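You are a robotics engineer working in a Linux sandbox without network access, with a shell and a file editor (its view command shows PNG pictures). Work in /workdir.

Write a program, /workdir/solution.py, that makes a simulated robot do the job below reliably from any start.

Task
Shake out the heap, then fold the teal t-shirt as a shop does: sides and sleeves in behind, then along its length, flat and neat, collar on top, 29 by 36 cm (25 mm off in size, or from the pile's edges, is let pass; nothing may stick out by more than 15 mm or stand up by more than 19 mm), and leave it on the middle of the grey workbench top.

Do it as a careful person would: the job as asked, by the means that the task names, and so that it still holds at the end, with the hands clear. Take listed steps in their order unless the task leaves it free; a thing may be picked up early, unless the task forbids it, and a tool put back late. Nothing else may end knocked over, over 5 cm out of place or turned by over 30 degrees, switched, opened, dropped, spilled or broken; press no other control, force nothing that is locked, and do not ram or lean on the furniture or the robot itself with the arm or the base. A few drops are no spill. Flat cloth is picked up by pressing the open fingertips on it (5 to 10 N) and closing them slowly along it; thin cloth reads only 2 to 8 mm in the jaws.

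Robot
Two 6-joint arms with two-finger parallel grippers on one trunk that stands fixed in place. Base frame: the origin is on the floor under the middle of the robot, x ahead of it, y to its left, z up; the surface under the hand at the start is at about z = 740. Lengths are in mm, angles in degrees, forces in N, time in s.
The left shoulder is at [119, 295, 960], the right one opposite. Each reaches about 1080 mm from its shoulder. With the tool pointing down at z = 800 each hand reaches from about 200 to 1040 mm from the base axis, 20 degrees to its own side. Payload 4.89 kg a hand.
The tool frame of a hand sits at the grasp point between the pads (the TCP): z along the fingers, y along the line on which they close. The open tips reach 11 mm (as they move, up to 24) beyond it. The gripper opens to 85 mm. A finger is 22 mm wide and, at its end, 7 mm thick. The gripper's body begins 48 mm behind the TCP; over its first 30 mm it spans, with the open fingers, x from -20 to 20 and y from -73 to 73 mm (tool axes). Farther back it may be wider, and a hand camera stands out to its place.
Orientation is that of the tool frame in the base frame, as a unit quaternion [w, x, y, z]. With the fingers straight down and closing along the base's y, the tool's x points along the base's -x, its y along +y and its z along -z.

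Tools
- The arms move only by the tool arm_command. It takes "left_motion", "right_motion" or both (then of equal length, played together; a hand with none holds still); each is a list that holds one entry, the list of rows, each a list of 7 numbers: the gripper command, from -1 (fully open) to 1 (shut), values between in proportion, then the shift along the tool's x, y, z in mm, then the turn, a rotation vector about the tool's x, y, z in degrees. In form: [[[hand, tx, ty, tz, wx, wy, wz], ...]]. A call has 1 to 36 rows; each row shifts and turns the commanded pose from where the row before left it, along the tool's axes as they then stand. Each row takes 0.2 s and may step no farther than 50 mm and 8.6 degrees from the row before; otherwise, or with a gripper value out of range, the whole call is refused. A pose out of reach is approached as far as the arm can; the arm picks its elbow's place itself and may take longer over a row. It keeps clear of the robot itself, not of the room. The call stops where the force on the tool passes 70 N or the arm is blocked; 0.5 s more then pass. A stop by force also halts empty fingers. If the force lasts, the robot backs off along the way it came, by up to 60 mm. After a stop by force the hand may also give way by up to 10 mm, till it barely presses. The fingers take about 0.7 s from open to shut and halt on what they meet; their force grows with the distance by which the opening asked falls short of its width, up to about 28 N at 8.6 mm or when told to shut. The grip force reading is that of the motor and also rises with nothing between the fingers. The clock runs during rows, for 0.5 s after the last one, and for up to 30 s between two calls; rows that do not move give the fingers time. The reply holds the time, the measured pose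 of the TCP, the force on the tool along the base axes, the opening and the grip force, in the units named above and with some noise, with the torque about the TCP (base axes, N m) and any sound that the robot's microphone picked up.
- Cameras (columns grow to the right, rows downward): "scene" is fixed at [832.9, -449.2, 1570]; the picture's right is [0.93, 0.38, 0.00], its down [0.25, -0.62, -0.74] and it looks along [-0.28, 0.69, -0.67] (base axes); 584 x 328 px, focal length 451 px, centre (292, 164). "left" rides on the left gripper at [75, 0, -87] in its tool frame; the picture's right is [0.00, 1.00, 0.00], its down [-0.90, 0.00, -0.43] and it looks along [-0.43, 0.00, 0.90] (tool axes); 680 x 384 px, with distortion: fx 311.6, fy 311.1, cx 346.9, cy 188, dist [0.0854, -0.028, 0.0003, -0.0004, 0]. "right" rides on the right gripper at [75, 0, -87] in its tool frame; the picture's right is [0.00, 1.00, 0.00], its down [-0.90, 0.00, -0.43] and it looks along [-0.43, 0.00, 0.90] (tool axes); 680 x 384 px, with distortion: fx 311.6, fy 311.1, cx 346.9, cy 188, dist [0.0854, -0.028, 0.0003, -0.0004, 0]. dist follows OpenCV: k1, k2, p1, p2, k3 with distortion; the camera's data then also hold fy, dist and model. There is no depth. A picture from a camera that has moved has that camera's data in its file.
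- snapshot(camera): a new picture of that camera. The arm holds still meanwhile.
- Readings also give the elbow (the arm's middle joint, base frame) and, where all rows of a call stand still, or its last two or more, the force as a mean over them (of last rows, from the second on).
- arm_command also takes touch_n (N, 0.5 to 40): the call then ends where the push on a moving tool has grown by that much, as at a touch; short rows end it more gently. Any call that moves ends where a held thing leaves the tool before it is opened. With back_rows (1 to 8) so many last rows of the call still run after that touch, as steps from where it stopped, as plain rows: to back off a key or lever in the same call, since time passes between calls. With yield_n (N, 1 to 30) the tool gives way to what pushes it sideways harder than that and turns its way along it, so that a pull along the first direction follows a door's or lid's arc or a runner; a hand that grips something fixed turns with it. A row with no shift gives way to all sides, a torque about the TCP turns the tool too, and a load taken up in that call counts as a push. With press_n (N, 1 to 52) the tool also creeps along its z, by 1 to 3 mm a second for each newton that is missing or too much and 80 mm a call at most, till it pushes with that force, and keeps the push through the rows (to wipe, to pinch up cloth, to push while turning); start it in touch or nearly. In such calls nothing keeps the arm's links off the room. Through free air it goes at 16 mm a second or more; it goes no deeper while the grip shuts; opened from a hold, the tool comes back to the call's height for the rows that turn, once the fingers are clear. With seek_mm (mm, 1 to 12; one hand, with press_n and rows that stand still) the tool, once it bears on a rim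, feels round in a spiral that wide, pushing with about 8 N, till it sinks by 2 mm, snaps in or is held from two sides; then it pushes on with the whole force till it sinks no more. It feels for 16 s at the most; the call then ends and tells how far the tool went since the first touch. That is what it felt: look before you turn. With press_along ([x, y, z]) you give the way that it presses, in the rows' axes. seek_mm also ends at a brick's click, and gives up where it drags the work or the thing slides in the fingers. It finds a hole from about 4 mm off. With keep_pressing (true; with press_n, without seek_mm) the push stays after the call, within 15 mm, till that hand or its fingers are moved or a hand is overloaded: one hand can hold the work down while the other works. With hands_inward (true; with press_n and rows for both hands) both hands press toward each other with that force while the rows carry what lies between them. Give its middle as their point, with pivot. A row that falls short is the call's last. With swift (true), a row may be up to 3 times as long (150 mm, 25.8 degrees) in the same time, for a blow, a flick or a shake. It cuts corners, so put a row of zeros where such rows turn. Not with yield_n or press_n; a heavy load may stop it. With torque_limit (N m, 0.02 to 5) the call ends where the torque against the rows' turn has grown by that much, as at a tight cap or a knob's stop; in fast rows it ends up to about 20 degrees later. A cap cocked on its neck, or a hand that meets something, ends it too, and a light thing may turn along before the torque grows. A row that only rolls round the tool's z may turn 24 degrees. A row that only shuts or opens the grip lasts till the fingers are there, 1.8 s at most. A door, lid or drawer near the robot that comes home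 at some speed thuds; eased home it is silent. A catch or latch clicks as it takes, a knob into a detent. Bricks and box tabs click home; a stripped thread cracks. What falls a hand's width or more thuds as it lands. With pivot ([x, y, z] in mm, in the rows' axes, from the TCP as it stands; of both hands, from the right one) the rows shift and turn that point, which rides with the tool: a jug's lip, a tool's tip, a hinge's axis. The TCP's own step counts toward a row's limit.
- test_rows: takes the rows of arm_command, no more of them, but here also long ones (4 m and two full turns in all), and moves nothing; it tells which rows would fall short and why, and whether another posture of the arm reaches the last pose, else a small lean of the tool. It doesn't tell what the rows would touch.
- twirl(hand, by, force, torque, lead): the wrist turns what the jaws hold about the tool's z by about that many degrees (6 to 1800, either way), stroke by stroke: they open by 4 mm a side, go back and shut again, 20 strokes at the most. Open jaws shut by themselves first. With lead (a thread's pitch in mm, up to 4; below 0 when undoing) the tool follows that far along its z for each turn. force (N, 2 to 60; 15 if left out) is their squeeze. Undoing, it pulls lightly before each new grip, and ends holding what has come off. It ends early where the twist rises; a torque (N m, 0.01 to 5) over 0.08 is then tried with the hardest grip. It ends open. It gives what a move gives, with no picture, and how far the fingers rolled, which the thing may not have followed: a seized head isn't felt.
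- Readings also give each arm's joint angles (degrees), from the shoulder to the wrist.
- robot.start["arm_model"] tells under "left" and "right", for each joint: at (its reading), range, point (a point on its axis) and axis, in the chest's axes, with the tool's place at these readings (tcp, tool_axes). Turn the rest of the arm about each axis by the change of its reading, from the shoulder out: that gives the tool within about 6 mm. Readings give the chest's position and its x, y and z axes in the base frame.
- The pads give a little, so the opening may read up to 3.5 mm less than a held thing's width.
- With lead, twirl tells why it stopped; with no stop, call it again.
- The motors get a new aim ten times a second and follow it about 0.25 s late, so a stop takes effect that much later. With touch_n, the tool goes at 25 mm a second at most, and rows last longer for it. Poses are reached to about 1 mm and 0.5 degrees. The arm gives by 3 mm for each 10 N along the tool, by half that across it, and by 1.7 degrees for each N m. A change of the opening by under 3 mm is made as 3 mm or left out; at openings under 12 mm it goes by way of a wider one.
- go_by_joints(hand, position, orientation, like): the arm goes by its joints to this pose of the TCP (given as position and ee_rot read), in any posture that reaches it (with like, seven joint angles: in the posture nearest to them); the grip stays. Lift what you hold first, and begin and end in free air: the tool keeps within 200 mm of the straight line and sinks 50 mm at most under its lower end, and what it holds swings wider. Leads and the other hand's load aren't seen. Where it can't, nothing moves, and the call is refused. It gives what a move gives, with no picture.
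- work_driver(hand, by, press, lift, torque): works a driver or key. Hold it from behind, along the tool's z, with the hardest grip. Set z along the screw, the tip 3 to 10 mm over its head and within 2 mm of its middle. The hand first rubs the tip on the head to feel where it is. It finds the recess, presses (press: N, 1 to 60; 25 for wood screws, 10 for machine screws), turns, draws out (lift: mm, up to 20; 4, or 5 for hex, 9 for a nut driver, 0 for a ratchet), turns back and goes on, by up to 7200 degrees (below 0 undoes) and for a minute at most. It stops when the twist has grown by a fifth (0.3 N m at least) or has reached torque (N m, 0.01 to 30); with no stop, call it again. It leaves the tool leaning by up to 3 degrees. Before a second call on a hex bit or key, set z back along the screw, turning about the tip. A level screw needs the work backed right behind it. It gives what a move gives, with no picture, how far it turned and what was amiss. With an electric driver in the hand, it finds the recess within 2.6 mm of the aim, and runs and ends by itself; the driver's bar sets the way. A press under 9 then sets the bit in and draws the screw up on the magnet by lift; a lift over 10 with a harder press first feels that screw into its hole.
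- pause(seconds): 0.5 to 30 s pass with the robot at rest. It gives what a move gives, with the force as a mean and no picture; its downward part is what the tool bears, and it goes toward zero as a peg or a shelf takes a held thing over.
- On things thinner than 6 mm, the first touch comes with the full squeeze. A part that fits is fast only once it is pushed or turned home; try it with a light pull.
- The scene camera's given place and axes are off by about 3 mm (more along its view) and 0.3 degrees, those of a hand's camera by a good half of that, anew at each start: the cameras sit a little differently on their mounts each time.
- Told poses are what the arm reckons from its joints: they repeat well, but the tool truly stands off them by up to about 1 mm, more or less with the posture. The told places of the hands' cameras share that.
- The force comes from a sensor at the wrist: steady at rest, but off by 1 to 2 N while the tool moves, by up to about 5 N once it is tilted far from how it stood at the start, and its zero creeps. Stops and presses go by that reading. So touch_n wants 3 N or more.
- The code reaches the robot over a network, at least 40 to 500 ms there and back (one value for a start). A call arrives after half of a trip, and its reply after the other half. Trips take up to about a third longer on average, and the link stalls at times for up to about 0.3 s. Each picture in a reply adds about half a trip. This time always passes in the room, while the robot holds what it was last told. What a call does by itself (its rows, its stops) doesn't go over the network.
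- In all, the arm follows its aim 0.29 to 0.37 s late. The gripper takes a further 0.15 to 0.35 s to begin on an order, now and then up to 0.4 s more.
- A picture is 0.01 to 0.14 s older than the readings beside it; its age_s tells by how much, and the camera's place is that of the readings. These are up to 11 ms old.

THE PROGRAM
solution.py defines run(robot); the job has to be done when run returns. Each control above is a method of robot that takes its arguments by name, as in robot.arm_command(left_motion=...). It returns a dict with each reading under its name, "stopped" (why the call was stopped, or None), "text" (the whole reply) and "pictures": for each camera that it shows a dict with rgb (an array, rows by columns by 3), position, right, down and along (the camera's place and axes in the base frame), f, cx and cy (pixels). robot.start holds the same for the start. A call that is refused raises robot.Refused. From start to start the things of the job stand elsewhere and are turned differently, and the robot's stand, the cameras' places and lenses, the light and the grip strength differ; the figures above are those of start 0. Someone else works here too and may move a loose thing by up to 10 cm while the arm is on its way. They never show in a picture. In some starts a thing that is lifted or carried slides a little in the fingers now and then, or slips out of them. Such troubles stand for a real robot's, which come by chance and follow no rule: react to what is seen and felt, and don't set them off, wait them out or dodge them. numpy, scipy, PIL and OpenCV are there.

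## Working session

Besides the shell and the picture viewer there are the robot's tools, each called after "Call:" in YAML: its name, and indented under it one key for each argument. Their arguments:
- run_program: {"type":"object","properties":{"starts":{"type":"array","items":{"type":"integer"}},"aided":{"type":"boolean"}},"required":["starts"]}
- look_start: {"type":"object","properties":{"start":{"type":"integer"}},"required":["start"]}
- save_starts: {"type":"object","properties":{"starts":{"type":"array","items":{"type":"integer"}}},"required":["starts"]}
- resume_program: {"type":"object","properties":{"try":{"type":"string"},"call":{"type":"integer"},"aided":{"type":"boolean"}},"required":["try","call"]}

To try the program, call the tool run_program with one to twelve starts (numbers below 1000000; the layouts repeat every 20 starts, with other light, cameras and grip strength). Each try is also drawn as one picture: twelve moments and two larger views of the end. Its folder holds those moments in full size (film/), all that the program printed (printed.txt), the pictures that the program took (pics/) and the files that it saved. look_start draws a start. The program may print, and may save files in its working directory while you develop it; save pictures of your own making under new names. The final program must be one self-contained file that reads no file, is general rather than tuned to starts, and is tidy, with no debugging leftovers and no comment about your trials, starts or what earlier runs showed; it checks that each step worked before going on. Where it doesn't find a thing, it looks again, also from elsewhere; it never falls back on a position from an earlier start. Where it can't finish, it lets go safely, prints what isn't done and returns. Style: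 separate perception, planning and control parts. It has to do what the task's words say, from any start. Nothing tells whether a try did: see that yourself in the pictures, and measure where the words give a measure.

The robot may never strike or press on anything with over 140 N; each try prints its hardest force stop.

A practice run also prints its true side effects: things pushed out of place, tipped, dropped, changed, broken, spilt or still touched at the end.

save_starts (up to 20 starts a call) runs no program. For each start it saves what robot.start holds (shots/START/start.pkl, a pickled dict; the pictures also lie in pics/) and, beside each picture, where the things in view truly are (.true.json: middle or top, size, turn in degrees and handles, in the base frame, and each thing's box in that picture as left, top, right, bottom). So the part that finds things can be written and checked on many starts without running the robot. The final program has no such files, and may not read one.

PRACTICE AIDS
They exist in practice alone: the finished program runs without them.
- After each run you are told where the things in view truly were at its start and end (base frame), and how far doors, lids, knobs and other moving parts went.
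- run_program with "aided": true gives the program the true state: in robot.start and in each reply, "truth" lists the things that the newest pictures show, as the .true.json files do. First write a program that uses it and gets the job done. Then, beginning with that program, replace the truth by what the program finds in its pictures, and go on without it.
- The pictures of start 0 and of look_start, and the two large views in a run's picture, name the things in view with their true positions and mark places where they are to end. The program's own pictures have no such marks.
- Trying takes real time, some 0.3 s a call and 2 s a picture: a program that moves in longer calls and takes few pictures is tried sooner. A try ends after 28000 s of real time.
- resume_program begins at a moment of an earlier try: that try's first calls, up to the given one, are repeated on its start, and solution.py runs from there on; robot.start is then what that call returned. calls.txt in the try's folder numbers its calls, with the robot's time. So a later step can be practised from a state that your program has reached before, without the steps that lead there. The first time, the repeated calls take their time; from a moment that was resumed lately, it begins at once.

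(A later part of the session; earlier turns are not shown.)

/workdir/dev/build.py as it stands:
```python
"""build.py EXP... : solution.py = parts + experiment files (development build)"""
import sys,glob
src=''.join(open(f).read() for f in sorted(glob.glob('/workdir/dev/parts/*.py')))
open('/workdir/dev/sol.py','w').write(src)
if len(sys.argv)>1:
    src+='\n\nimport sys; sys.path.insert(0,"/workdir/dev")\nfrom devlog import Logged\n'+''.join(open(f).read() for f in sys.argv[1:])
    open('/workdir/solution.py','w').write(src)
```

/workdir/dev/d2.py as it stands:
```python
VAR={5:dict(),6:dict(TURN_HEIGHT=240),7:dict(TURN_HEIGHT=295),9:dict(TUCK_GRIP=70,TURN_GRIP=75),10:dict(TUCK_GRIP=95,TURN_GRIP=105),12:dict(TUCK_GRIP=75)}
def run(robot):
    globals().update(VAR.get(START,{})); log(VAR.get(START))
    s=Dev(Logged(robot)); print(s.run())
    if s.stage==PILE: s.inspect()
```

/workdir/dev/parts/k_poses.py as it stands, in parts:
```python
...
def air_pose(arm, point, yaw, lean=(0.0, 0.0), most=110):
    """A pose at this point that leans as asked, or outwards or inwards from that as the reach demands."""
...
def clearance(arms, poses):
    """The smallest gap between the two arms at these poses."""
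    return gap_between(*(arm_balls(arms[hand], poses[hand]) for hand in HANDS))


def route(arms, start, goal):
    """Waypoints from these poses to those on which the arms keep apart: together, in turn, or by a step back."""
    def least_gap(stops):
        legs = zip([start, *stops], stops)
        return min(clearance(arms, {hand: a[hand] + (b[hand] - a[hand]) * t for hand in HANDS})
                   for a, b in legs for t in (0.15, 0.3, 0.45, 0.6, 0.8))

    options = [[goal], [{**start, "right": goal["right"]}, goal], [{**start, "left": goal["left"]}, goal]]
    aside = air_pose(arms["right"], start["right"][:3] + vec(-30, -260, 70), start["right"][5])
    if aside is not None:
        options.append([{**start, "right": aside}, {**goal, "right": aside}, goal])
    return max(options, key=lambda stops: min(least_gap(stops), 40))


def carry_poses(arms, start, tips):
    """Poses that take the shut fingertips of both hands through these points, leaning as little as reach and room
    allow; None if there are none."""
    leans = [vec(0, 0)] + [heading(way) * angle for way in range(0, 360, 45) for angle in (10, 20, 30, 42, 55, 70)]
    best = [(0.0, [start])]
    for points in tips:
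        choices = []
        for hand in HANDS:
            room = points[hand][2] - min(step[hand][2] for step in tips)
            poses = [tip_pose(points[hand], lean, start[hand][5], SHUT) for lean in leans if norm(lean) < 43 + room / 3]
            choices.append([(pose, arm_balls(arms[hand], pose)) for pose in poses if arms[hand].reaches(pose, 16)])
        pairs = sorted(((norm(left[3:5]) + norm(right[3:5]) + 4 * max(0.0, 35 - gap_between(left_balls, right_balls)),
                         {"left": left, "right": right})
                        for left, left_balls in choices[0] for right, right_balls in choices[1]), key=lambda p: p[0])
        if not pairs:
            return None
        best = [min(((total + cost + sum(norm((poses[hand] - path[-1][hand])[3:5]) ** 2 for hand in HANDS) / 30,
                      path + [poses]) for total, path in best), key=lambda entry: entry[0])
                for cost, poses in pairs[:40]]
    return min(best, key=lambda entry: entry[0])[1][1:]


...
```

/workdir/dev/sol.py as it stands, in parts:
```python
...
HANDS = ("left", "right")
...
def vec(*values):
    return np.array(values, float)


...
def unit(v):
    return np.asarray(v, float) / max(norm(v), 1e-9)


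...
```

View /tmp/p.png

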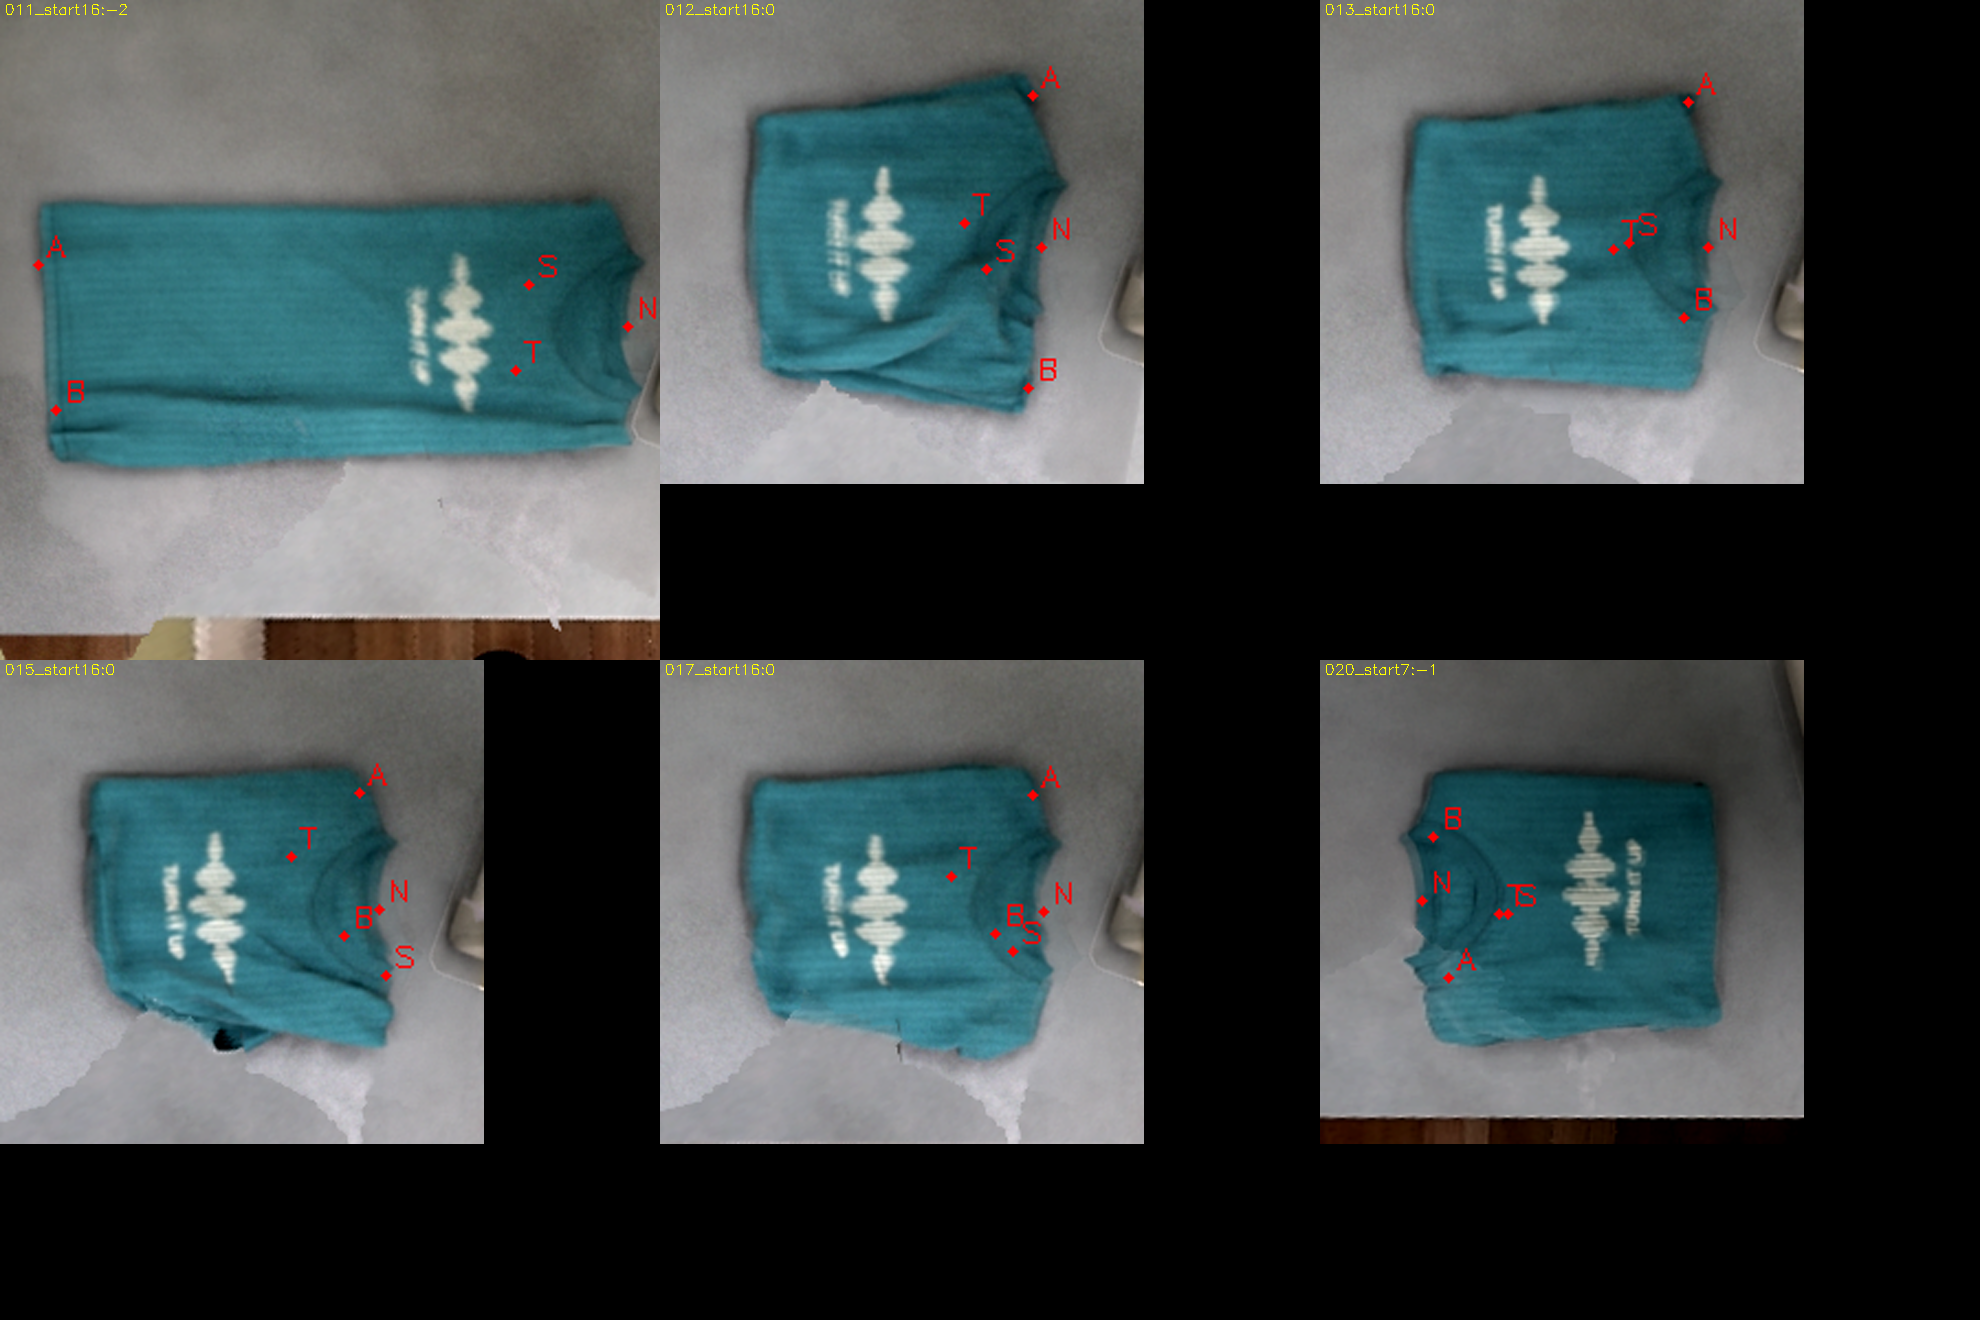

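```bash
cd /workdir/dev; sed -n 68,78p ../runs/020_start6/calls.txt | cut -c1-150; ls ../runs/020_start6/s07*; grep -n "#7[0-4] " ../runs/020_start6/log.txt | cut -c1-120
python - <<'E'
def sub(f,a,b,n=1):
    p='parts/'+f; s=open(p).read(); assert s.count(a)>=1,(f,a); open(p,'w').write(s.replace(a,b) if n==0 else s.replace(a,b,n))
s=open('parts/k_poses.py').read()
i=s.index('def route('); j=s.index('def carry_poses(')
s=s[:i]+'''def route(arms, start, goal):
    """Waypoints from these poses to those on which the arms keep apart: together, in turn, or by a wider place."""
    def least_gap(stops):
        legs = zip([start, *stops], stops)
        return min(clearance(arms, {hand: a[hand] + (b[hand] - a[hand]) * t for hand in HANDS})
                   for a, b in legs for t in np.linspace(0.1, 0.9, 9))

    def ways(a, b):
        return [[b], [{**a, "right": b["right"]}, b], [{**a, "left": b["left"]}, b]]

    options = ways(start, goal)
    apart = vec(*unit(goal["left"][:2] - goal["right"][:2]) + vec(0, 0.5), 0) * 45
    wide = {hand: air_pose(arms[hand], pose[:3] + apart * arms[hand].side + vec(0, 0, 30), pose[5], pose[3:5])
            for hand, pose in goal.items()}
    if all(pose is not None for pose in wide.values()):
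        options += [stops + [goal] for stops in ways(start, wide)]
    aside = air_pose(arms["right"], start["right"][:3] + vec(-30, -260, 70), start["right"][5])
    if aside is not None:
        options.append([{**start, "right": aside}, {**goal, "right": aside}, goal])
    enough = min(40.0, clearance(arms, start), clearance(arms, goal))
    return max(options, key=lambda stops: min(least_gap(stops), enough))


'''+s[j:]
open('parts/k_poses.py','w').write(s)
E
python build.py d1.py d2.py; python t8.py 14:a 16:a 13: 2>&1 | cut -c1-200
```

```text
68 166.8 s arm_command
69 169.7 s arm_command
70 171.6 s arm_command
71 171.7 s snapshot
72 171.8 s snapshot
73 171.9 s snapshot
74 178.1 s arm_command
75 181.7 s arm_command
76 186.4 s arm_command
77 186.5 s snapshot
78 186.6 s snapshot
../runs/020_start6/s071_left.pkl
../runs/020_start6/s072_right.pkl
../runs/020_start6/s073_scene.pkl
../runs/020_start6/s077_left.pkl
../runs/020_start6/s078_right.pkl
../runs/020_start6/s079_scene.pkl
91:  #70 [1800 +1] t=171.6 (+1.9, 6 rows) {'swift': True} L [515, 673, 1286] F[-0.7, -0.3, -0.1] w44.8 g0 R [515, 256, 1
92:  #71 snap left oc [[539, 123, 742], [640, 132, 742], [529, 672, 744], [671, 672, 745]] neck [583, 796, 742] open 0.5
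93:  #72 snap right oc [[539, 123, 742], [640, 132, 742], [529, 672, 744], [671, 672, 745]] neck [583, 796, 742] open 0.
94:  #73 snap scene oc [[539, 123, 742], [640, 132, 742], [529, 672, 744], [671, 672, 745]] neck [583, 796, 742] open 0.
99:  #74 [1808 +5] t=178.1 (+6.5, 22 rows) {'swift': True} L [650, 342, 917] F[-0.2, -0.3, -0.1] w44.8 g0 R [509, 272, 8
== start 14:a
Shaking the shirt out
Laying the shirt out by one side
Laying the shirt out by one side
Folding the second side in behind
Tucking the hem end under
Folding along the length
None
time 140.00000000000006
== start 16:a
Shaking the shirt out
Spreading the shirt by two tips
Laying the shirt out by one side
Folding the second side in behind
Tucking the hem end under
Folding along the length
None
time 137.20000000000007
== start 13:
Shaking the shirt out
Laying the shirt out by one side
Laying the shirt out by one side
Folding the second side in behind
Tucking the hem end under
Folding along the length
None
time 135.80000000000004
```

```bash
cd /workdir/dev; ls; wc -l parts/*.py; cat parts/l_plan.py
```

```text
__pycache__
build.py
d1.py
d2.py
devlog.py
e1.py
e2.py
e3.py
e4.py
e5.py
fake.py
fitshow.py
hmap.py
job.py
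lib0.py
load.py
mont.py
parts
parts_old
planshow.py
queue.txt
raw.py
res.sh
results.txt
show.py
sol.py
sol_007.py
sol_011.py
t1.py
t10.py
t11.py
t12.py
t13.py
t14.py
t2.py
t3.py
t4.py
t5.py
t6.py
t7.py
t8.py
t9.py
x1.py
  135 parts/a_geometry.py
  155 parts/b_view.py
   77 parts/c_bench.py
   25 parts/d_tips.py
  180 parts/e_shirt.py
   29 parts/f_strip.py
  142 parts/k_poses.py
  174 parts/l_plan.py
   91 parts/m_control.py
  232 parts/n_handler.py
  141 parts/p_job.py
 1381 total


# =============================================================================
# Planning: where to take hold of the shirt
# =============================================================================

PILE_WIDTH, PILE_LENGTH = 290.0, 360.0
STRIP_WIDTH = 278.0                     # the strip spreads a little under the fold along its length
FOLD_BULGE = 17.0                       # a fold's edge comes to lie this far outside the line that was pinched
FOLD_U = STRIP_WIDTH / 2 - FOLD_BULGE
HEM_TUCK, TOP_HALF, TURN_HEIGHT = 140.0, 346.0, 270.0
TUCK_GRIP, TURN_GRIP = 85.0, 90.0       # from the strip's middle line to each hand
Spot = namedtuple("Spot", "point closing")
Hold = namedtuple("Hold", "spots side on_line")


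def tip_spot(mask, direction):
    point, inwards = tip_towards(mask, unit(direction))
    return Spot(point, inwards + 90)


def end_spot(layout, place, u, v, way, within=22.0):
    """A spot just inside the shirt's top edge (way 1) or hem (way -1), if the edge is where it should be."""
    off = layout.edge_along(place.at(u, v), way * place.up, within)
    return None if off is None else Spot(place.at(u, v + way * (off - 20)), place.angle + 90)


def top_spots(layout, side):
    """Spots at the collar end of one side, as (cost, spot, on the fold line)."""
    place, matched, spots = layout.top, layout.matched, []
    sure = matched["shoulder", side] + matched["neck", side] + 0.5 * matched["cuff", side]
    for cost, u in ((0.0, FOLD_U), (1.5, NECK_SIDE[0] + 5), (1.5, FOLD_U + 45)):
        spot = end_spot(layout, place, side * u, shoulder_height(u), 1)
        if spot and sure > 0.6:
            spots.append((cost + max(0.0, 2 - sure), spot, u == FOLD_U))
    tip = tip_spot(layout.mask, side * layout.whole.axes[0] + 0.8 * layout.whole.up)
    u, v = layout.whole.own(tip.point)
    if v > 400 and side * u > 60:
        spots.append((5 - matched["cuff", side], tip, False))
    return spots


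def hem_spots(layout, side):
    """Spots at the hem of one side, as (cost, spot, on the fold line)."""
    place, matched, spots = layout.bottom, layout.matched, []
    spot = end_spot(layout, place, side * FOLD_U, 0, -1)
    if spot and matched["hem", side] > 0.6 and matched["side", side] > 0.5:
        spots.append((2 - matched["hem", side] - matched["side", side], spot, True))
    tip = tip_spot(layout.mask, 0.7 * side * layout.whole.axes[0] - layout.whole.up)
    u, v = layout.whole.own(tip.point)
    if v < 220 and side * u > 0:
        spots.append((1.2 + norm(vec(side * u, v) - HEM_CORNER) / 150, tip, False))
    return spots


def pinch_poses(arms, bench, spots, near_yaw=70, most_skew=45):
    """The best poses for pinching these spots at once; None if the hands cannot get there."""
    for count in (1, 45):
        choices = []
        for hand, spot in spots.items():
            found = pinch_choices(arms[hand], vec(*spot.point, bench.top), spot.closing, near_yaw, most_skew)
            choices.append([(cost, pose, [arm_balls(arms[hand], raised(pose, height)) for height in (0, 70)])
                            for cost, pose in islice(found, count)])
            if not choices[-1]:
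                return None
        for pair in sorted(product(*choices), key=lambda pair: sum(choice[0] for choice in pair)):
            if len(pair) < 2 or all(gap_between(*balls) > 18 for balls in zip(pair[0][2], pair[1][2])):
                return {hand: choice[1] for hand, choice in zip(spots, pair)}
    return None


def worth_trying(spots, failed):
    """Whether these spots have failed fewer than two times."""
    return sum(all(norm(spot.point - old[hand].point) < 25 for hand, spot in spots.items())
               for old in failed if old.keys() == spots.keys()) < 2


def choose_side_hold(layout, arms, failed):
    """The best hold along a side, the left hand at the shoulder and the right at the hem; None if none is in reach."""
    options = []
    for side in (1, -1):
        for (top_cost, top, top_on), (hem_cost, hem, hem_on) in product(top_spots(layout, side), hem_spots(layout, side)):
            spots = {"left": top, "right": hem}
            swing = abs(wrap(bearing(top.point - hem.point) - 90))
            poses = swing < 125 and worth_trying(spots, failed) and pinch_poses(arms, layout.bench, spots)
            if poses:
                lean = max(norm(pose[3:5]) for pose in poses.values())
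                options.append((top_cost + hem_cost + lean / 40 + swing / 120, Hold(spots, side, top_on and hem_on)))
    return min(options, key=lambda option: option[0])[1] if options else None


def overhangs(layout, hold):
    """How far the shirt will reach beyond the right hand and down from the line between the hands, and whether
    its narrow part will hang on the robot's side."""
    right, left = (layout.whole.own(hold.spots[hand].point) for hand in ("right", "left"))
    along = unit(right - left)
    across = (WHOLE.points - right) @ left_of(along)
    flap_near = hold.side * layout.whole.axes[0] @ left_of(hold.spots["left"].point - hold.spots["right"].point) > 0
    return min(110.0, float(np.max((WHOLE.points - right) @ along))), float(np.abs(across).max()), bool(flap_near)


def choose_tips(layout, arms, failed):
    """Two neighbouring tips of a half-spread shirt for the two hands; None if it has none within reach."""
    hull = to_base(cv2.convexHull(cv2.findNonZero(layout.mask.astype(np.uint8)))[:, 0])
    gaps = spatial.distance.cdist(hull, hull)
    ends = hull[list(np.unravel_index(np.argmax(gaps), gaps.shape))]
    aside = (hull - ends[0]) @ left_of(unit(ends[1] - ends[0]))
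    if np.abs(aside).max() < 170:
        return None
    third = tip_spot(layout.mask, left_of(unit(ends[1] - ends[0])) * np.sign(aside[np.argmax(np.abs(aside))]))
    for end, other in sorted((ends, ends[::-1]), key=lambda pair: pair[0][1]):
        tip = tip_spot(layout.mask, end - other)
        for spots in ({"left": third, "right": tip}, {"left": tip, "right": third}):
            if (norm(tip.point - third.point) > 280 and worth_trying(spots, failed)
                    and pinch_poses(arms, layout.bench, spots, most_skew=90)):
                return spots
    return None


def choose_tip(layout, arms, ways, failed):
    """The cloth's tip for the left hand towards the first of these bearings that has one within reach."""
    for way in ways:
        spots = {"left": tip_spot(layout.mask & layout.bench.area(12), heading(way))}
        if worth_trying(spots, failed) and pinch_poses(arms, layout.bench, spots, most_skew=90):
            return spots
    return None


def ways_round(layout):
    """Bearings all round the cloth, beginning with the one in which it sticks out farthest."""
    cloth = GRID[layout.mask]
    middle = cloth.mean(0)
    first = bearing(cloth[np.argmax(np.linalg.norm(cloth - middle, axis=1))] - middle)
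    return [first + 137 * step for step in range(12)]


def folded_side(layout):
    """The side (1 or -1) that is folded in on its line while the other lies flat and the print shows; else None."""
    for side in (1, -1):
        edge = layout.side_edge(side, STRIP_WIDTH / 2)
        if (layout.known and layout.print_area > 2500 and layout.side_is_flat(-side) and len(edge) > 11
                and np.abs(np.polyval(np.polyfit(*edge.T, 1), [0, 640]) - STRIP_WIDTH / 2).max() < 26):
            return side
    return None


def second_side_spots(layout, side):
    """Spots at shoulder and hem that lie one strip's width from the folded side; None if an edge is astray."""
    line = np.polyfit(*layout.side_edge(side, STRIP_WIDTH / 2).T, 1)
    spots = []
    for place, way, v in ((layout.top, 1, shoulder_height(FOLD_U)), (layout.bottom, -1, 0.0)):
        u = place.own(layout.whole.at(side * (np.polyval(line, v) - STRIP_WIDTH + FOLD_BULGE), v))[0]
        spots.append(end_spot(layout, place, u, shoulder_height(u) if way > 0 else 0, way))
    return None if None in spots else dict(zip(HANDS, spots))


def across_spots(strip, v, grip):
    """Spots on both sides of the strip's middle line at this place along it, the left hand's on the far side."""
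    middle = (strip.side_at(1, v) + strip.side_at(-1, v)) / 2
    points = sorted((strip.place.at(middle + side * grip, v) for side in (-1, 1)), key=lambda point: -point[0])
    return {hand: Spot(point, strip.place.angle) for hand, point in zip(HANDS, points)}


def strip_place(arms, bench):
    """Where to lay the strip, as the x of its middle line and the y of its hem: such that the pile ends as near the
    middle of the top as the right hand's reach allows."""
    least_x, least_y = max(bench.near + 275, 600.0), bench.free_from() + 65
    best = vec(max(least_x, bench.middle[0] - 30), max(least_y, bench.middle[1] - 120))
    for share in np.linspace(0, 1, 11):
        x, y = best + (vec(least_x, least_y) - best) * share
        spots = {"right": Spot(vec(x - TURN_GRIP + 15, y + LENGTH - TOP_HALF + 15), 90.0)}
        if pinch_poses(arms, bench, spots, near_yaw=0, most_skew=0):
            break
    return x, y
```

```bash
cd /workdir/dev; cat parts/n_handler.py parts/p_job.py
```

```text
# =============================================================================
# Control: taking, carrying and laying the cloth
# =============================================================================

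def pace(poses, speed):
    return {**poses, "speed": speed}


class Handler:
    """The moves that the hands make with the shirt. Each raises Mishap where it goes wrong."""

    def __init__(self, rig, bench):
        self.rig, self.arms, self.bench = rig, rig.arms, bench

    def check_held(self, hands):
        for hand in hands:
            if not self.rig.holds(hand):
                raise Mishap(f"the {hand} hand holds no cloth")

    def check_arrived(self, goal, within):
        for hand, pose in goal.items():
            if norm(self.rig.pose(hand)[:3] - pose[:3]) > within:
                raise Mishap(f"the {hand} hand fell short")

    def carry(self, *legs, hands=HANDS):
        stopped = self.rig.move(*legs)
        self.check_held(hands)
        if stopped:
            raise Mishap(stopped)

    def yaws(self):
        return {hand: float(np.clip(pose[5], -70, 100)) for hand, pose in self.rig.poses().items()}

    def abreast(self, ys, yaws):
        """A function that gives the poses of both hands at these ys, for an x, a height over the top and a lean."""
        return lambda x, height, lean=0: air_poses(
            self.arms, {hand: vec(x, y, self.bench.top + height) for hand, y in ys.items()}, yaws, lean)

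    def pinch(self, spots, aside=(), **choice):
        """Press the open fingertips on these spots and close them along the cloth."""
        rig, poses = self.rig, pinch_poses(self.arms, self.bench, spots, **choice)
        if poses is None:
            raise Mishap("the spots to pinch are out of reach")
        rig.move(*rig.travel({**all_raised(poses, 70), **dict(aside)}), pace(all_raised(poses, 16), 60),
                 all_raised(poses, 4))
        self.check_arrived(poses, 20)
        for _ in range(3):
            if all(rig.force(hand)[2] > 2.5 for hand in spots):
                break
            rig.move({**all_raised(rig.poses(spots), -0.5), "rows": 2}, press_n=7)
        poses, rise = rig.poses(spots), tip_depth(SHUT) - tip_depth(PINCH_OPENING)
        stopped = rig.move({**all_raised(poses, -0.4), "rows": 2},
                           {**with_jaws(all_raised(poses, rise), SHUT), "rows": 4}, press_n=7)
        if stopped:
            raise Mishap(stopped)
        weak = rig.poses([hand for hand in spots if rig.holds(hand) and rig.grip(hand) < 12])
        if weak:
            rig.move({**with_jaws(all_raised(weak, 1), 14), "rows": 3},
                     {**with_jaws(all_raised(weak, 1.5), SHUT), "rows": 3})
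        self.check_held(spots)

    def release(self, hands=HANDS, opening=35):
        poses = self.rig.poses(hands)
        clear = {hand: air_pose(self.arms[hand], pose[:3] + vec(0, 0, 50) - 70 * tool_axes(pose)[:, 2], pose[5], pose[3:5])
                 for hand, pose in poses.items()}
        self.rig.move({**with_jaws(all_raised(poses, 3), opening), "rows": 4}, {**all_raised(poses, 40), "rows": 2},
                      {**{hand: pose for hand, pose in clear.items() if pose is not None}, "rows": 2})

    def set_down(self):
        """Put whatever the hands still hold back on the free part of the top, and let go."""
        rig, bench = self.rig, self.bench
        held = [hand for hand in HANDS if rig.holds(hand)]
        if any(rig.pose(hand)[2] > bench.top + 300 or not bench.is_free(rig.pose(hand)) for hand in held):
            poses = rig.poses()
            up = air_poses(self.arms, {hand: vec(*pose[:2], max(pose[2], bench.top + 420)) for hand, pose in poses.items()},
                           {hand: pose[5] for hand, pose in poses.items()})
            middle = bench.free_from() + 300 + {("left",): -200, ("right",): 250}.get(tuple(held), 0)
            at = self.abreast({"left": middle + 250, "right": middle - 250}, self.yaws())
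            rig.move(pace(up, 90))
            rig.move(*[pace(stop, 140) for stop in route(self.arms, up, at(480, 780, 25))],
                     pace(at(bench.near + 430, 710, 25), 100),
                     *[pace({hand: at(x, height)[hand] for hand in held}, 100)
                       for x, height in ((bench.near + 400, 510), (bench.near + 130, 60))])
        self.release()

    def hang_and_trail(self):
        """Shake what the left hand holds, then draw it out over the top; returns its length."""
        rig, bench = self.rig, self.bench
        x, y, here = max(bench.near + 170, 500), bench.free_from() + 190, rig.pose("left")
        yaw = float(np.clip(here[5], -90, 90))

        def left(point, lean, spin=yaw):
            return air_poses(self.arms, {"left": point}, {"left": spin}, lean)

        def eye(place, target):
            return {"right": camera_pose(self.arms["right"], vec(x, y, bench.top) + place, vec(x, y, bench.top) + target, 90)}

        top = left(vec(x, y, bench.top + 900), 40)
        halfway = left(vec((x + here[0]) / 2, (y + here[1]) / 2, bench.top + 410), 10, (yaw + here[5]) / 2)
        self.carry(pace({"left": raised(here, 50)}, 60), pace(halfway, 120),
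                   pace({**top, **eye(vec(-80, -450, 440), vec(0, 0, 260))}, 130),
                   *[pace(all_raised(top, drop), 140) for drop in (-220, 0, -220, 0)], {**top, "rows": 2}, hands=["left"])
        height, lowest = rig.pose("left")[2] - bench.top, lowest_height(rig.view("right"), top["left"][:2])
        length = 480.0 if lowest is None else float(np.clip(height + bench.top - lowest, 450, 900))
        end = left(vec(x, y + min(520, length), bench.top + max(100, length - 420)), 10)
        self.carry(pace(left(vec(x, y, bench.top + min(length, height)), 20), 100),
                   pace({**end, **eye(vec(-60, -120, 400), vec(0, 20, 0))}, 80), hands=["left"])
        return length

    def trailing_tip(self):
        mask = PlanView([self.rig.view("right")], self.bench.top + 6).cloth() & self.bench.area()
        if mask.sum() * CELL ** 2 < 3000:
            raise Mishap("the trailing end does not show")
        return tip_spot(mask, vec(0, -1))

    def shake_out(self, spots, twice):
        """Hang the shirt from this spot, if twice then again from its lowest tip, and spread it between the hands."""
        for again in (False, True)[:1 + twice]:
            if again:
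                self.release(["left"])
                spots = {"left": self.trailing_tip()}
            aside = vec(450, min(self.bench.free_from() - 250, spots["left"].point[1] - 450), self.bench.top + 410)
            self.pinch(spots, air_poses(self.arms, {"right": aside}, {"right": 120}), most_skew=90)
            length = self.hang_and_trail()
        self.pinch({"right": self.trailing_tip()}, most_skew=90)
        self.spread(length - 90)

    def stretch(self, x, height, middle, gap, yaws):
        """Lift with both hands, bring them abreast and part them till the cloth is taut; returns their distance."""
        rig, poses = self.rig, self.rig.poses()
        goal = self.abreast({"left": middle + gap / 2, "right": middle - gap / 2}, yaws)(x, height, 20)
        up, between = all_raised(poses, 70), poses["left"][:2] - poses["right"][:2]
        legs, swing = [pace(up, 60)], wrap(bearing(between) - 90)
        if abs(swing) > 40:
            half = {hand: (up[hand] + goal[hand]) / 2 for hand in HANDS}
            centre = (half["left"][:3] + half["right"][:3]) / 2
            spoke = vec(*heading(90 + swing / 2), 0) * (norm(between) + gap) / 4
            legs.append(pace(air_poses(self.arms, {"left": centre + spoke, "right": centre - spoke},
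                                       {hand: half[hand][5] for hand in HANDS}, 10), 120))
        self.carry(*legs, pace(goal, 120))
        self.check_arrived(goal, 40)
        for _ in range(3):
            apart = {hand: pose[:3] + vec(0, 80 * self.arms[hand].side, 0) for hand, pose in rig.poses().items()}
            if (rig.move(pace(air_poses(self.arms, apart, yaws, 20), 5), touch_n=4.5)
                    or min(abs(rig.force(hand)[1]) for hand in HANDS) > 2.5):
                break
        self.check_held(HANDS)
        return rig.pose("left")[1] - rig.pose("right")[1]

    def lay_near(self, at, depth, end):
        """Shake the hanging shirt, swing it out and draw it down towards the robot, till the hands are at this x."""
        high, low = at(480, depth + 250, 30), at(480, depth + 100, 30)
        out = min(at(end + depth + 20, depth + 30, 20)["right"][0], end + depth + 20)
        self.carry(*[pace(poses, 140) for poses in (high, low, high, low, high)], high,
                   pace(at(out, depth + 170, 30), 145), pace(at(out, depth + 20, 20), 145),
                   pace(at(0.55 * out + 0.45 * end, 0.48 * depth), 145), pace(at(end + 30, 60), 90), pace(at(end, 36), 30))
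        self.release()

    def lay_away(self, at, depth, end):
        """Shake the hanging shirt and draw it over the near edge onto the top, till the hands are at this x."""
        near = self.bench.near
        start = max(255, min(end - depth - 70, near - 30), near - 90)
        high, low = at(max(start, 400), depth + 190, 10), at(max(start, 400), depth + 50, 10)
        height = min(depth + 25, end - start - 20)
        self.carry(*[pace(poses, 140) for poses in (high, low, high, low)], pace(at(start, depth + 60), 50),
                   pace(at(start, height), 80), pace(at((start + end) / 2, (height + 50) / 2), 100),
                   pace(at(end - 40, 60), 100), pace(at(end, 36), 25))
        self.release()

    def spread(self, gap):
        """Stretch the shirt between the hands, which hold it at least this far apart, and lay it out."""
        bench, yaws = self.bench, self.yaws()
        middle = (bench.free_from() + bench.left) / 2
        gap = self.stretch(480, 680, min(middle, 330), gap, yaws) - 10
        right = min(middle - gap / 2, bench.free_from() + 100)
        self.lay_near(self.abreast({"left": right + gap, "right": right}, yaws), 540, max(bench.near + 60, 360))

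    def relay(self, layout, hold, face_up):
        """Lift the shirt by one side and lay it afresh. Held on the fold line it ends face up: with that side
        tucked in behind if it lay face up already, else turned over."""
        bench = self.bench
        beyond, depth, flap_near = overhangs(layout, hold)
        middle, hem = strip_place(self.arms, bench)
        right = hem + 20 if hold.on_line else bench.free_from() + max(beyond, 25) + 15
        gap = norm(hold.spots["left"].point - hold.spots["right"].point)
        self.pinch(hold.spots)
        yaws = self.yaws()
        gap = self.stretch(460, depth + 100, right + gap / 2 + 15, gap - (0 if hold.on_line else 40), yaws)
        at = self.abreast({"left": right + gap - (18 if hold.on_line else 10), "right": right}, yaws)
        if not hold.on_line:
            self.lay_near(at, min(depth, 560), max(bench.near + 60, 360))
        elif flap_near == face_up:
            self.lay_near(at, depth, max(bench.near + 75, 475))
        else:
            self.lay_away(at, depth, middle + FOLD_U)

    def fold(self, spots, way, steps, **choice):
        """Pinch two spots and take them through steps of (shift this way, height, stretch between them, speed)."""
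        self.pinch(spots, **choice)
        along = unit(spots["left"].point - spots["right"].point)
        tips = [{hand: vec(*(spot.point + way * shift + along * self.arms[hand].side * stretch / 2), self.bench.top + height)
                 for hand, spot in spots.items()} for shift, height, stretch, _ in steps]
        path = carry_poses(self.arms, self.rig.poses(), tips)
        if path is None:
            raise Mishap("the fold is out of reach")
        self.carry(*[pace(poses, step[3]) for poses, step in zip(path, steps)])
        self.release(opening=32)

    def tuck_side(self, spots, inwards):
        """Lift the fold line till side and sleeve hang, and lay it back so that they go in behind."""
        self.fold(spots, inwards, [(8, 30, 0, 40), (40, 90, 8, 45), (130, 190, 20, 45), (215, 240, 20, 45),
                                   (200, 215, 20, 30), (110, 110, 20, 45), (25, 40, 16, 45), (-5, 14, 12, 20)])

    def tuck_hem(self, strip):
        """Lift the strip a little way from the hem till its end hangs, and lay it back with that end in behind."""
        v = HEM_TUCK
        self.fold(across_spots(strip, strip.bottom + v, TUCK_GRIP), strip.place.up,
                  [(5, 30, 0, 35), (40, 0.65 * v, 0, 45), (0.9 * v, v + 15, 0, 45), (v + 10, v + 15, 0, 30),
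                   (v - 10, v - 15, 0, 25), (0.5 * v, 0.5 * v, 0, 35), (20, 35, 0, 35), (0, 18, 0, 20)], near_yaw=0)

    def turn_lower_half(self, strip):
        """Lift the strip's middle till both halves hang with their ends on the top, and lay it down beyond the tucked
        end, so that the lower half turns over beneath the upper."""
        v = strip.top - TOP_HALF
        end, high = 2 * (v - strip.bottom), TURN_HEIGHT
        peak = end - 0.85 * high
        self.fold(across_spots(strip, v, TURN_GRIP), -strip.place.up,
                  [(4, 35, 0, 35), (0.25 * peak, 0.45 * high, 0, 45), (0.6 * peak, 0.85 * high, 0, 45), (peak, high, 0, 35),
                   (end - 160, 200, 0, 35), (end - 90, 130, 0, 45), (end - 35, 70, 0, 45), (end - 10, 40, 0, 35),
                   (end + 5, 24, 0, 20)], near_yaw=0, most_skew=60)


# =============================================================================
# The job: look, choose the next step, do it, look again
# =============================================================================

BENCH_TOP = 740.0
ROUNDS = 10
HEAP, OPENED, TURNED, STRIP, TUCKED, PILE = range(6)


class Job:
    """Keeps the stage that the shirt should have reached; each look has to bear that out."""

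    def __init__(self, robot):
        self.rig = Rig(robot)
        self.bench = self.handler = None
        self.stage, self.collar_way, self.failed, self.poor_lays = HEAP, 90.0, [], 0

    def look_from(self, eyes, ahead):
        """Pictures from all cameras, those on the hands above these places and aimed this far ahead of them."""
        rig = self.rig
        rig.move(*rig.travel({hand: camera_pose(rig.arms[hand], vec(*eye, BENCH_TOP + 660),
                                                vec(eye[0] + ahead, eye[1], BENCH_TOP), 180) for hand, eye in eyes.items()}))
        return [rig.view(camera) for camera in (*HANDS, "scene")]

    def survey(self):
        """Find the bench, what stands on it and the shirt; None if the bench's edges do not show."""
        rig = self.rig
        balls = robot_balls(rig.arms, rig.readings)
        centre = np.mean([pose[:2] for pose in rig.poses().values()], axis=0) + vec(150, 0)
        views = []
        for camera, picture in rig.readings["pictures"].items():
            rig.gains[camera] = View(picture, balls).grey_gains(centre, BENCH_TOP)
            views.append(View(picture, balls, rig.gains[camera]))
        for dx, dy, apart in ((0, 0, 240), (-120, 60, 330), (90, -60, 200), (-40, -150, 300)):
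            cloth = GRID[PlanView(views, BENCH_TOP + 40).cloth()]
            centre = cloth.mean(0) if len(cloth) * CELL ** 2 > 10000 else centre
            views = self.look_from({hand: centre + vec(dx - 110, dy + 10 + rig.arms[hand].side * apart) for hand in HANDS}, 130)
            self.bench = find_bench(PlanView(views, BENCH_TOP), centre)
            if self.bench:
                self.bench.things = find_things(views, self.bench)
                self.handler = Handler(rig, self.bench)
                return Layout(PlanView(views, BENCH_TOP + 10), self.bench)
        return None

    def look(self):
        """How the shirt lies now, looking from other places too if it does not show."""
        bench = self.bench
        for dx, dy in ((0, 0), (-130, -170), (80, 120)):
            middle = vec(bench.near + 230 + dx, (bench.free_from() + bench.left) / 2 + dy)
            views = self.look_from({"left": middle + vec(0, 180), "right": middle - vec(0, 230)}, 110)
            layout = Layout(PlanView(views, bench.top + {STRIP: 10, TUCKED: 10, PILE: 14}.get(self.stage, 5)), bench)
            bench.note_things(find_things(views, bench))
            if layout.found:
                break
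        return layout

    def attempt(self, name, spots, stage, move):
        print(name)
        self.failed.append(spots)
        move()
        self.stage, self.failed = stage, []

    def shake_out(self, layout, collar_way=None):
        """From a shoulder where the collar's way is known; else from any tip, and again from the lowest one."""
        arms = self.rig.arms
        ways = [] if collar_way is None else [collar_way + 50, collar_way - 50]
        shoulder = choose_tip(layout, arms, sorted(ways, key=lambda way: heading(way)[0]), self.failed)
        spots = shoulder or choose_tip(layout, arms, ways_round(layout), self.failed)
        if spots is None:
            self.failed = []
            raise Mishap("no tip of the shirt is within reach")
        self.stage, self.poor_lays = HEAP, 0
        self.attempt("Shaking the shirt out", spots, OPENED, lambda: self.handler.shake_out(spots, not shoulder))

    def lay_out(self, layout):
        """The next step on the way from an opened shirt to a face-up strip with its collar to the left."""
        arms, handler = self.rig.arms, self.handler
        self.poor_lays += layout.share < 0.68
        if self.poor_lays > 3:
            return self.shake_out(layout)
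        side = layout.known and abs(wrap(layout.whole.angle - 90)) < 25 and folded_side(layout)
        second = side and second_side_spots(layout, side)
        if second and worth_trying(second, self.failed) and pinch_poses(arms, self.bench, second):
            self.collar_way = layout.whole.angle
            return self.attempt("Folding the second side in behind", second, STRIP,
                                lambda: handler.tuck_side(second, side * layout.whole.axes[0]))
        hold = layout.known and choose_side_hold(layout, arms, self.failed)
        if hold:
            face_up = layout.print_area > 200 or self.stage == TURNED
            turns = hold.on_line and not face_up and layout.share > 0.72
            return self.attempt("Laying the shirt out by one side", hold.spots, TURNED if turns else OPENED,
                                lambda: handler.relay(layout, hold, face_up))
        tips = 0.3 < layout.share < 0.68 and choose_tips(layout, arms, self.failed)
        if tips:
            def spread():
                handler.pinch(tips, most_skew=90)
                handler.spread(norm(tips["left"].point - tips["right"].point) - 40)
            return self.attempt("Spreading the shirt by two tips", tips, OPENED, spread)
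        return self.shake_out(layout, layout.whole.angle if layout.known else None)

    def fold_length(self, layout):
        """The next step on the way from the strip to the pile; True once the pile is as it should be."""
        shape = Oblong(layout.mask, self.collar_way)
        even = abs(shape.width - STRIP_WIDTH) < 40 and layout.print_area > 2500
        if self.stage == PILE:
            return True
        if even and abs(shape.length - LENGTH) < 45:
            self.attempt("Tucking the hem end under", {}, TUCKED, lambda: self.handler.tuck_hem(shape))
        elif even and self.stage == TUCKED and abs(shape.length - LENGTH + HEM_TUCK) < 45:
            self.attempt("Folding along the length", {}, PILE, lambda: self.handler.turn_lower_half(shape))
        else:
            self.shake_out(layout, self.collar_way)
        return False

    def run(self):
        """Returns what is left undone, or None."""
        layout = self.survey()
        if layout is None:
            return "the edges of the bench top were not found"
        for _ in range(ROUNDS):
            try:
                if not layout.found:
                    return "the shirt was not found on the bench top"
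                if self.stage == HEAP:
                    self.shake_out(layout)
                elif self.stage < STRIP:
                    self.lay_out(layout)
                elif self.fold_length(layout):
                    return None
            except Mishap as trouble:
                print("That did not work:", trouble)
                self.handler.set_down()
            layout = self.look()
        return "the shirt is not folded neatly"


def run(robot):
    undone = Job(robot).run()
    print("Not done: " + undone if undone else "The shirt lies folded on the bench top.")
```

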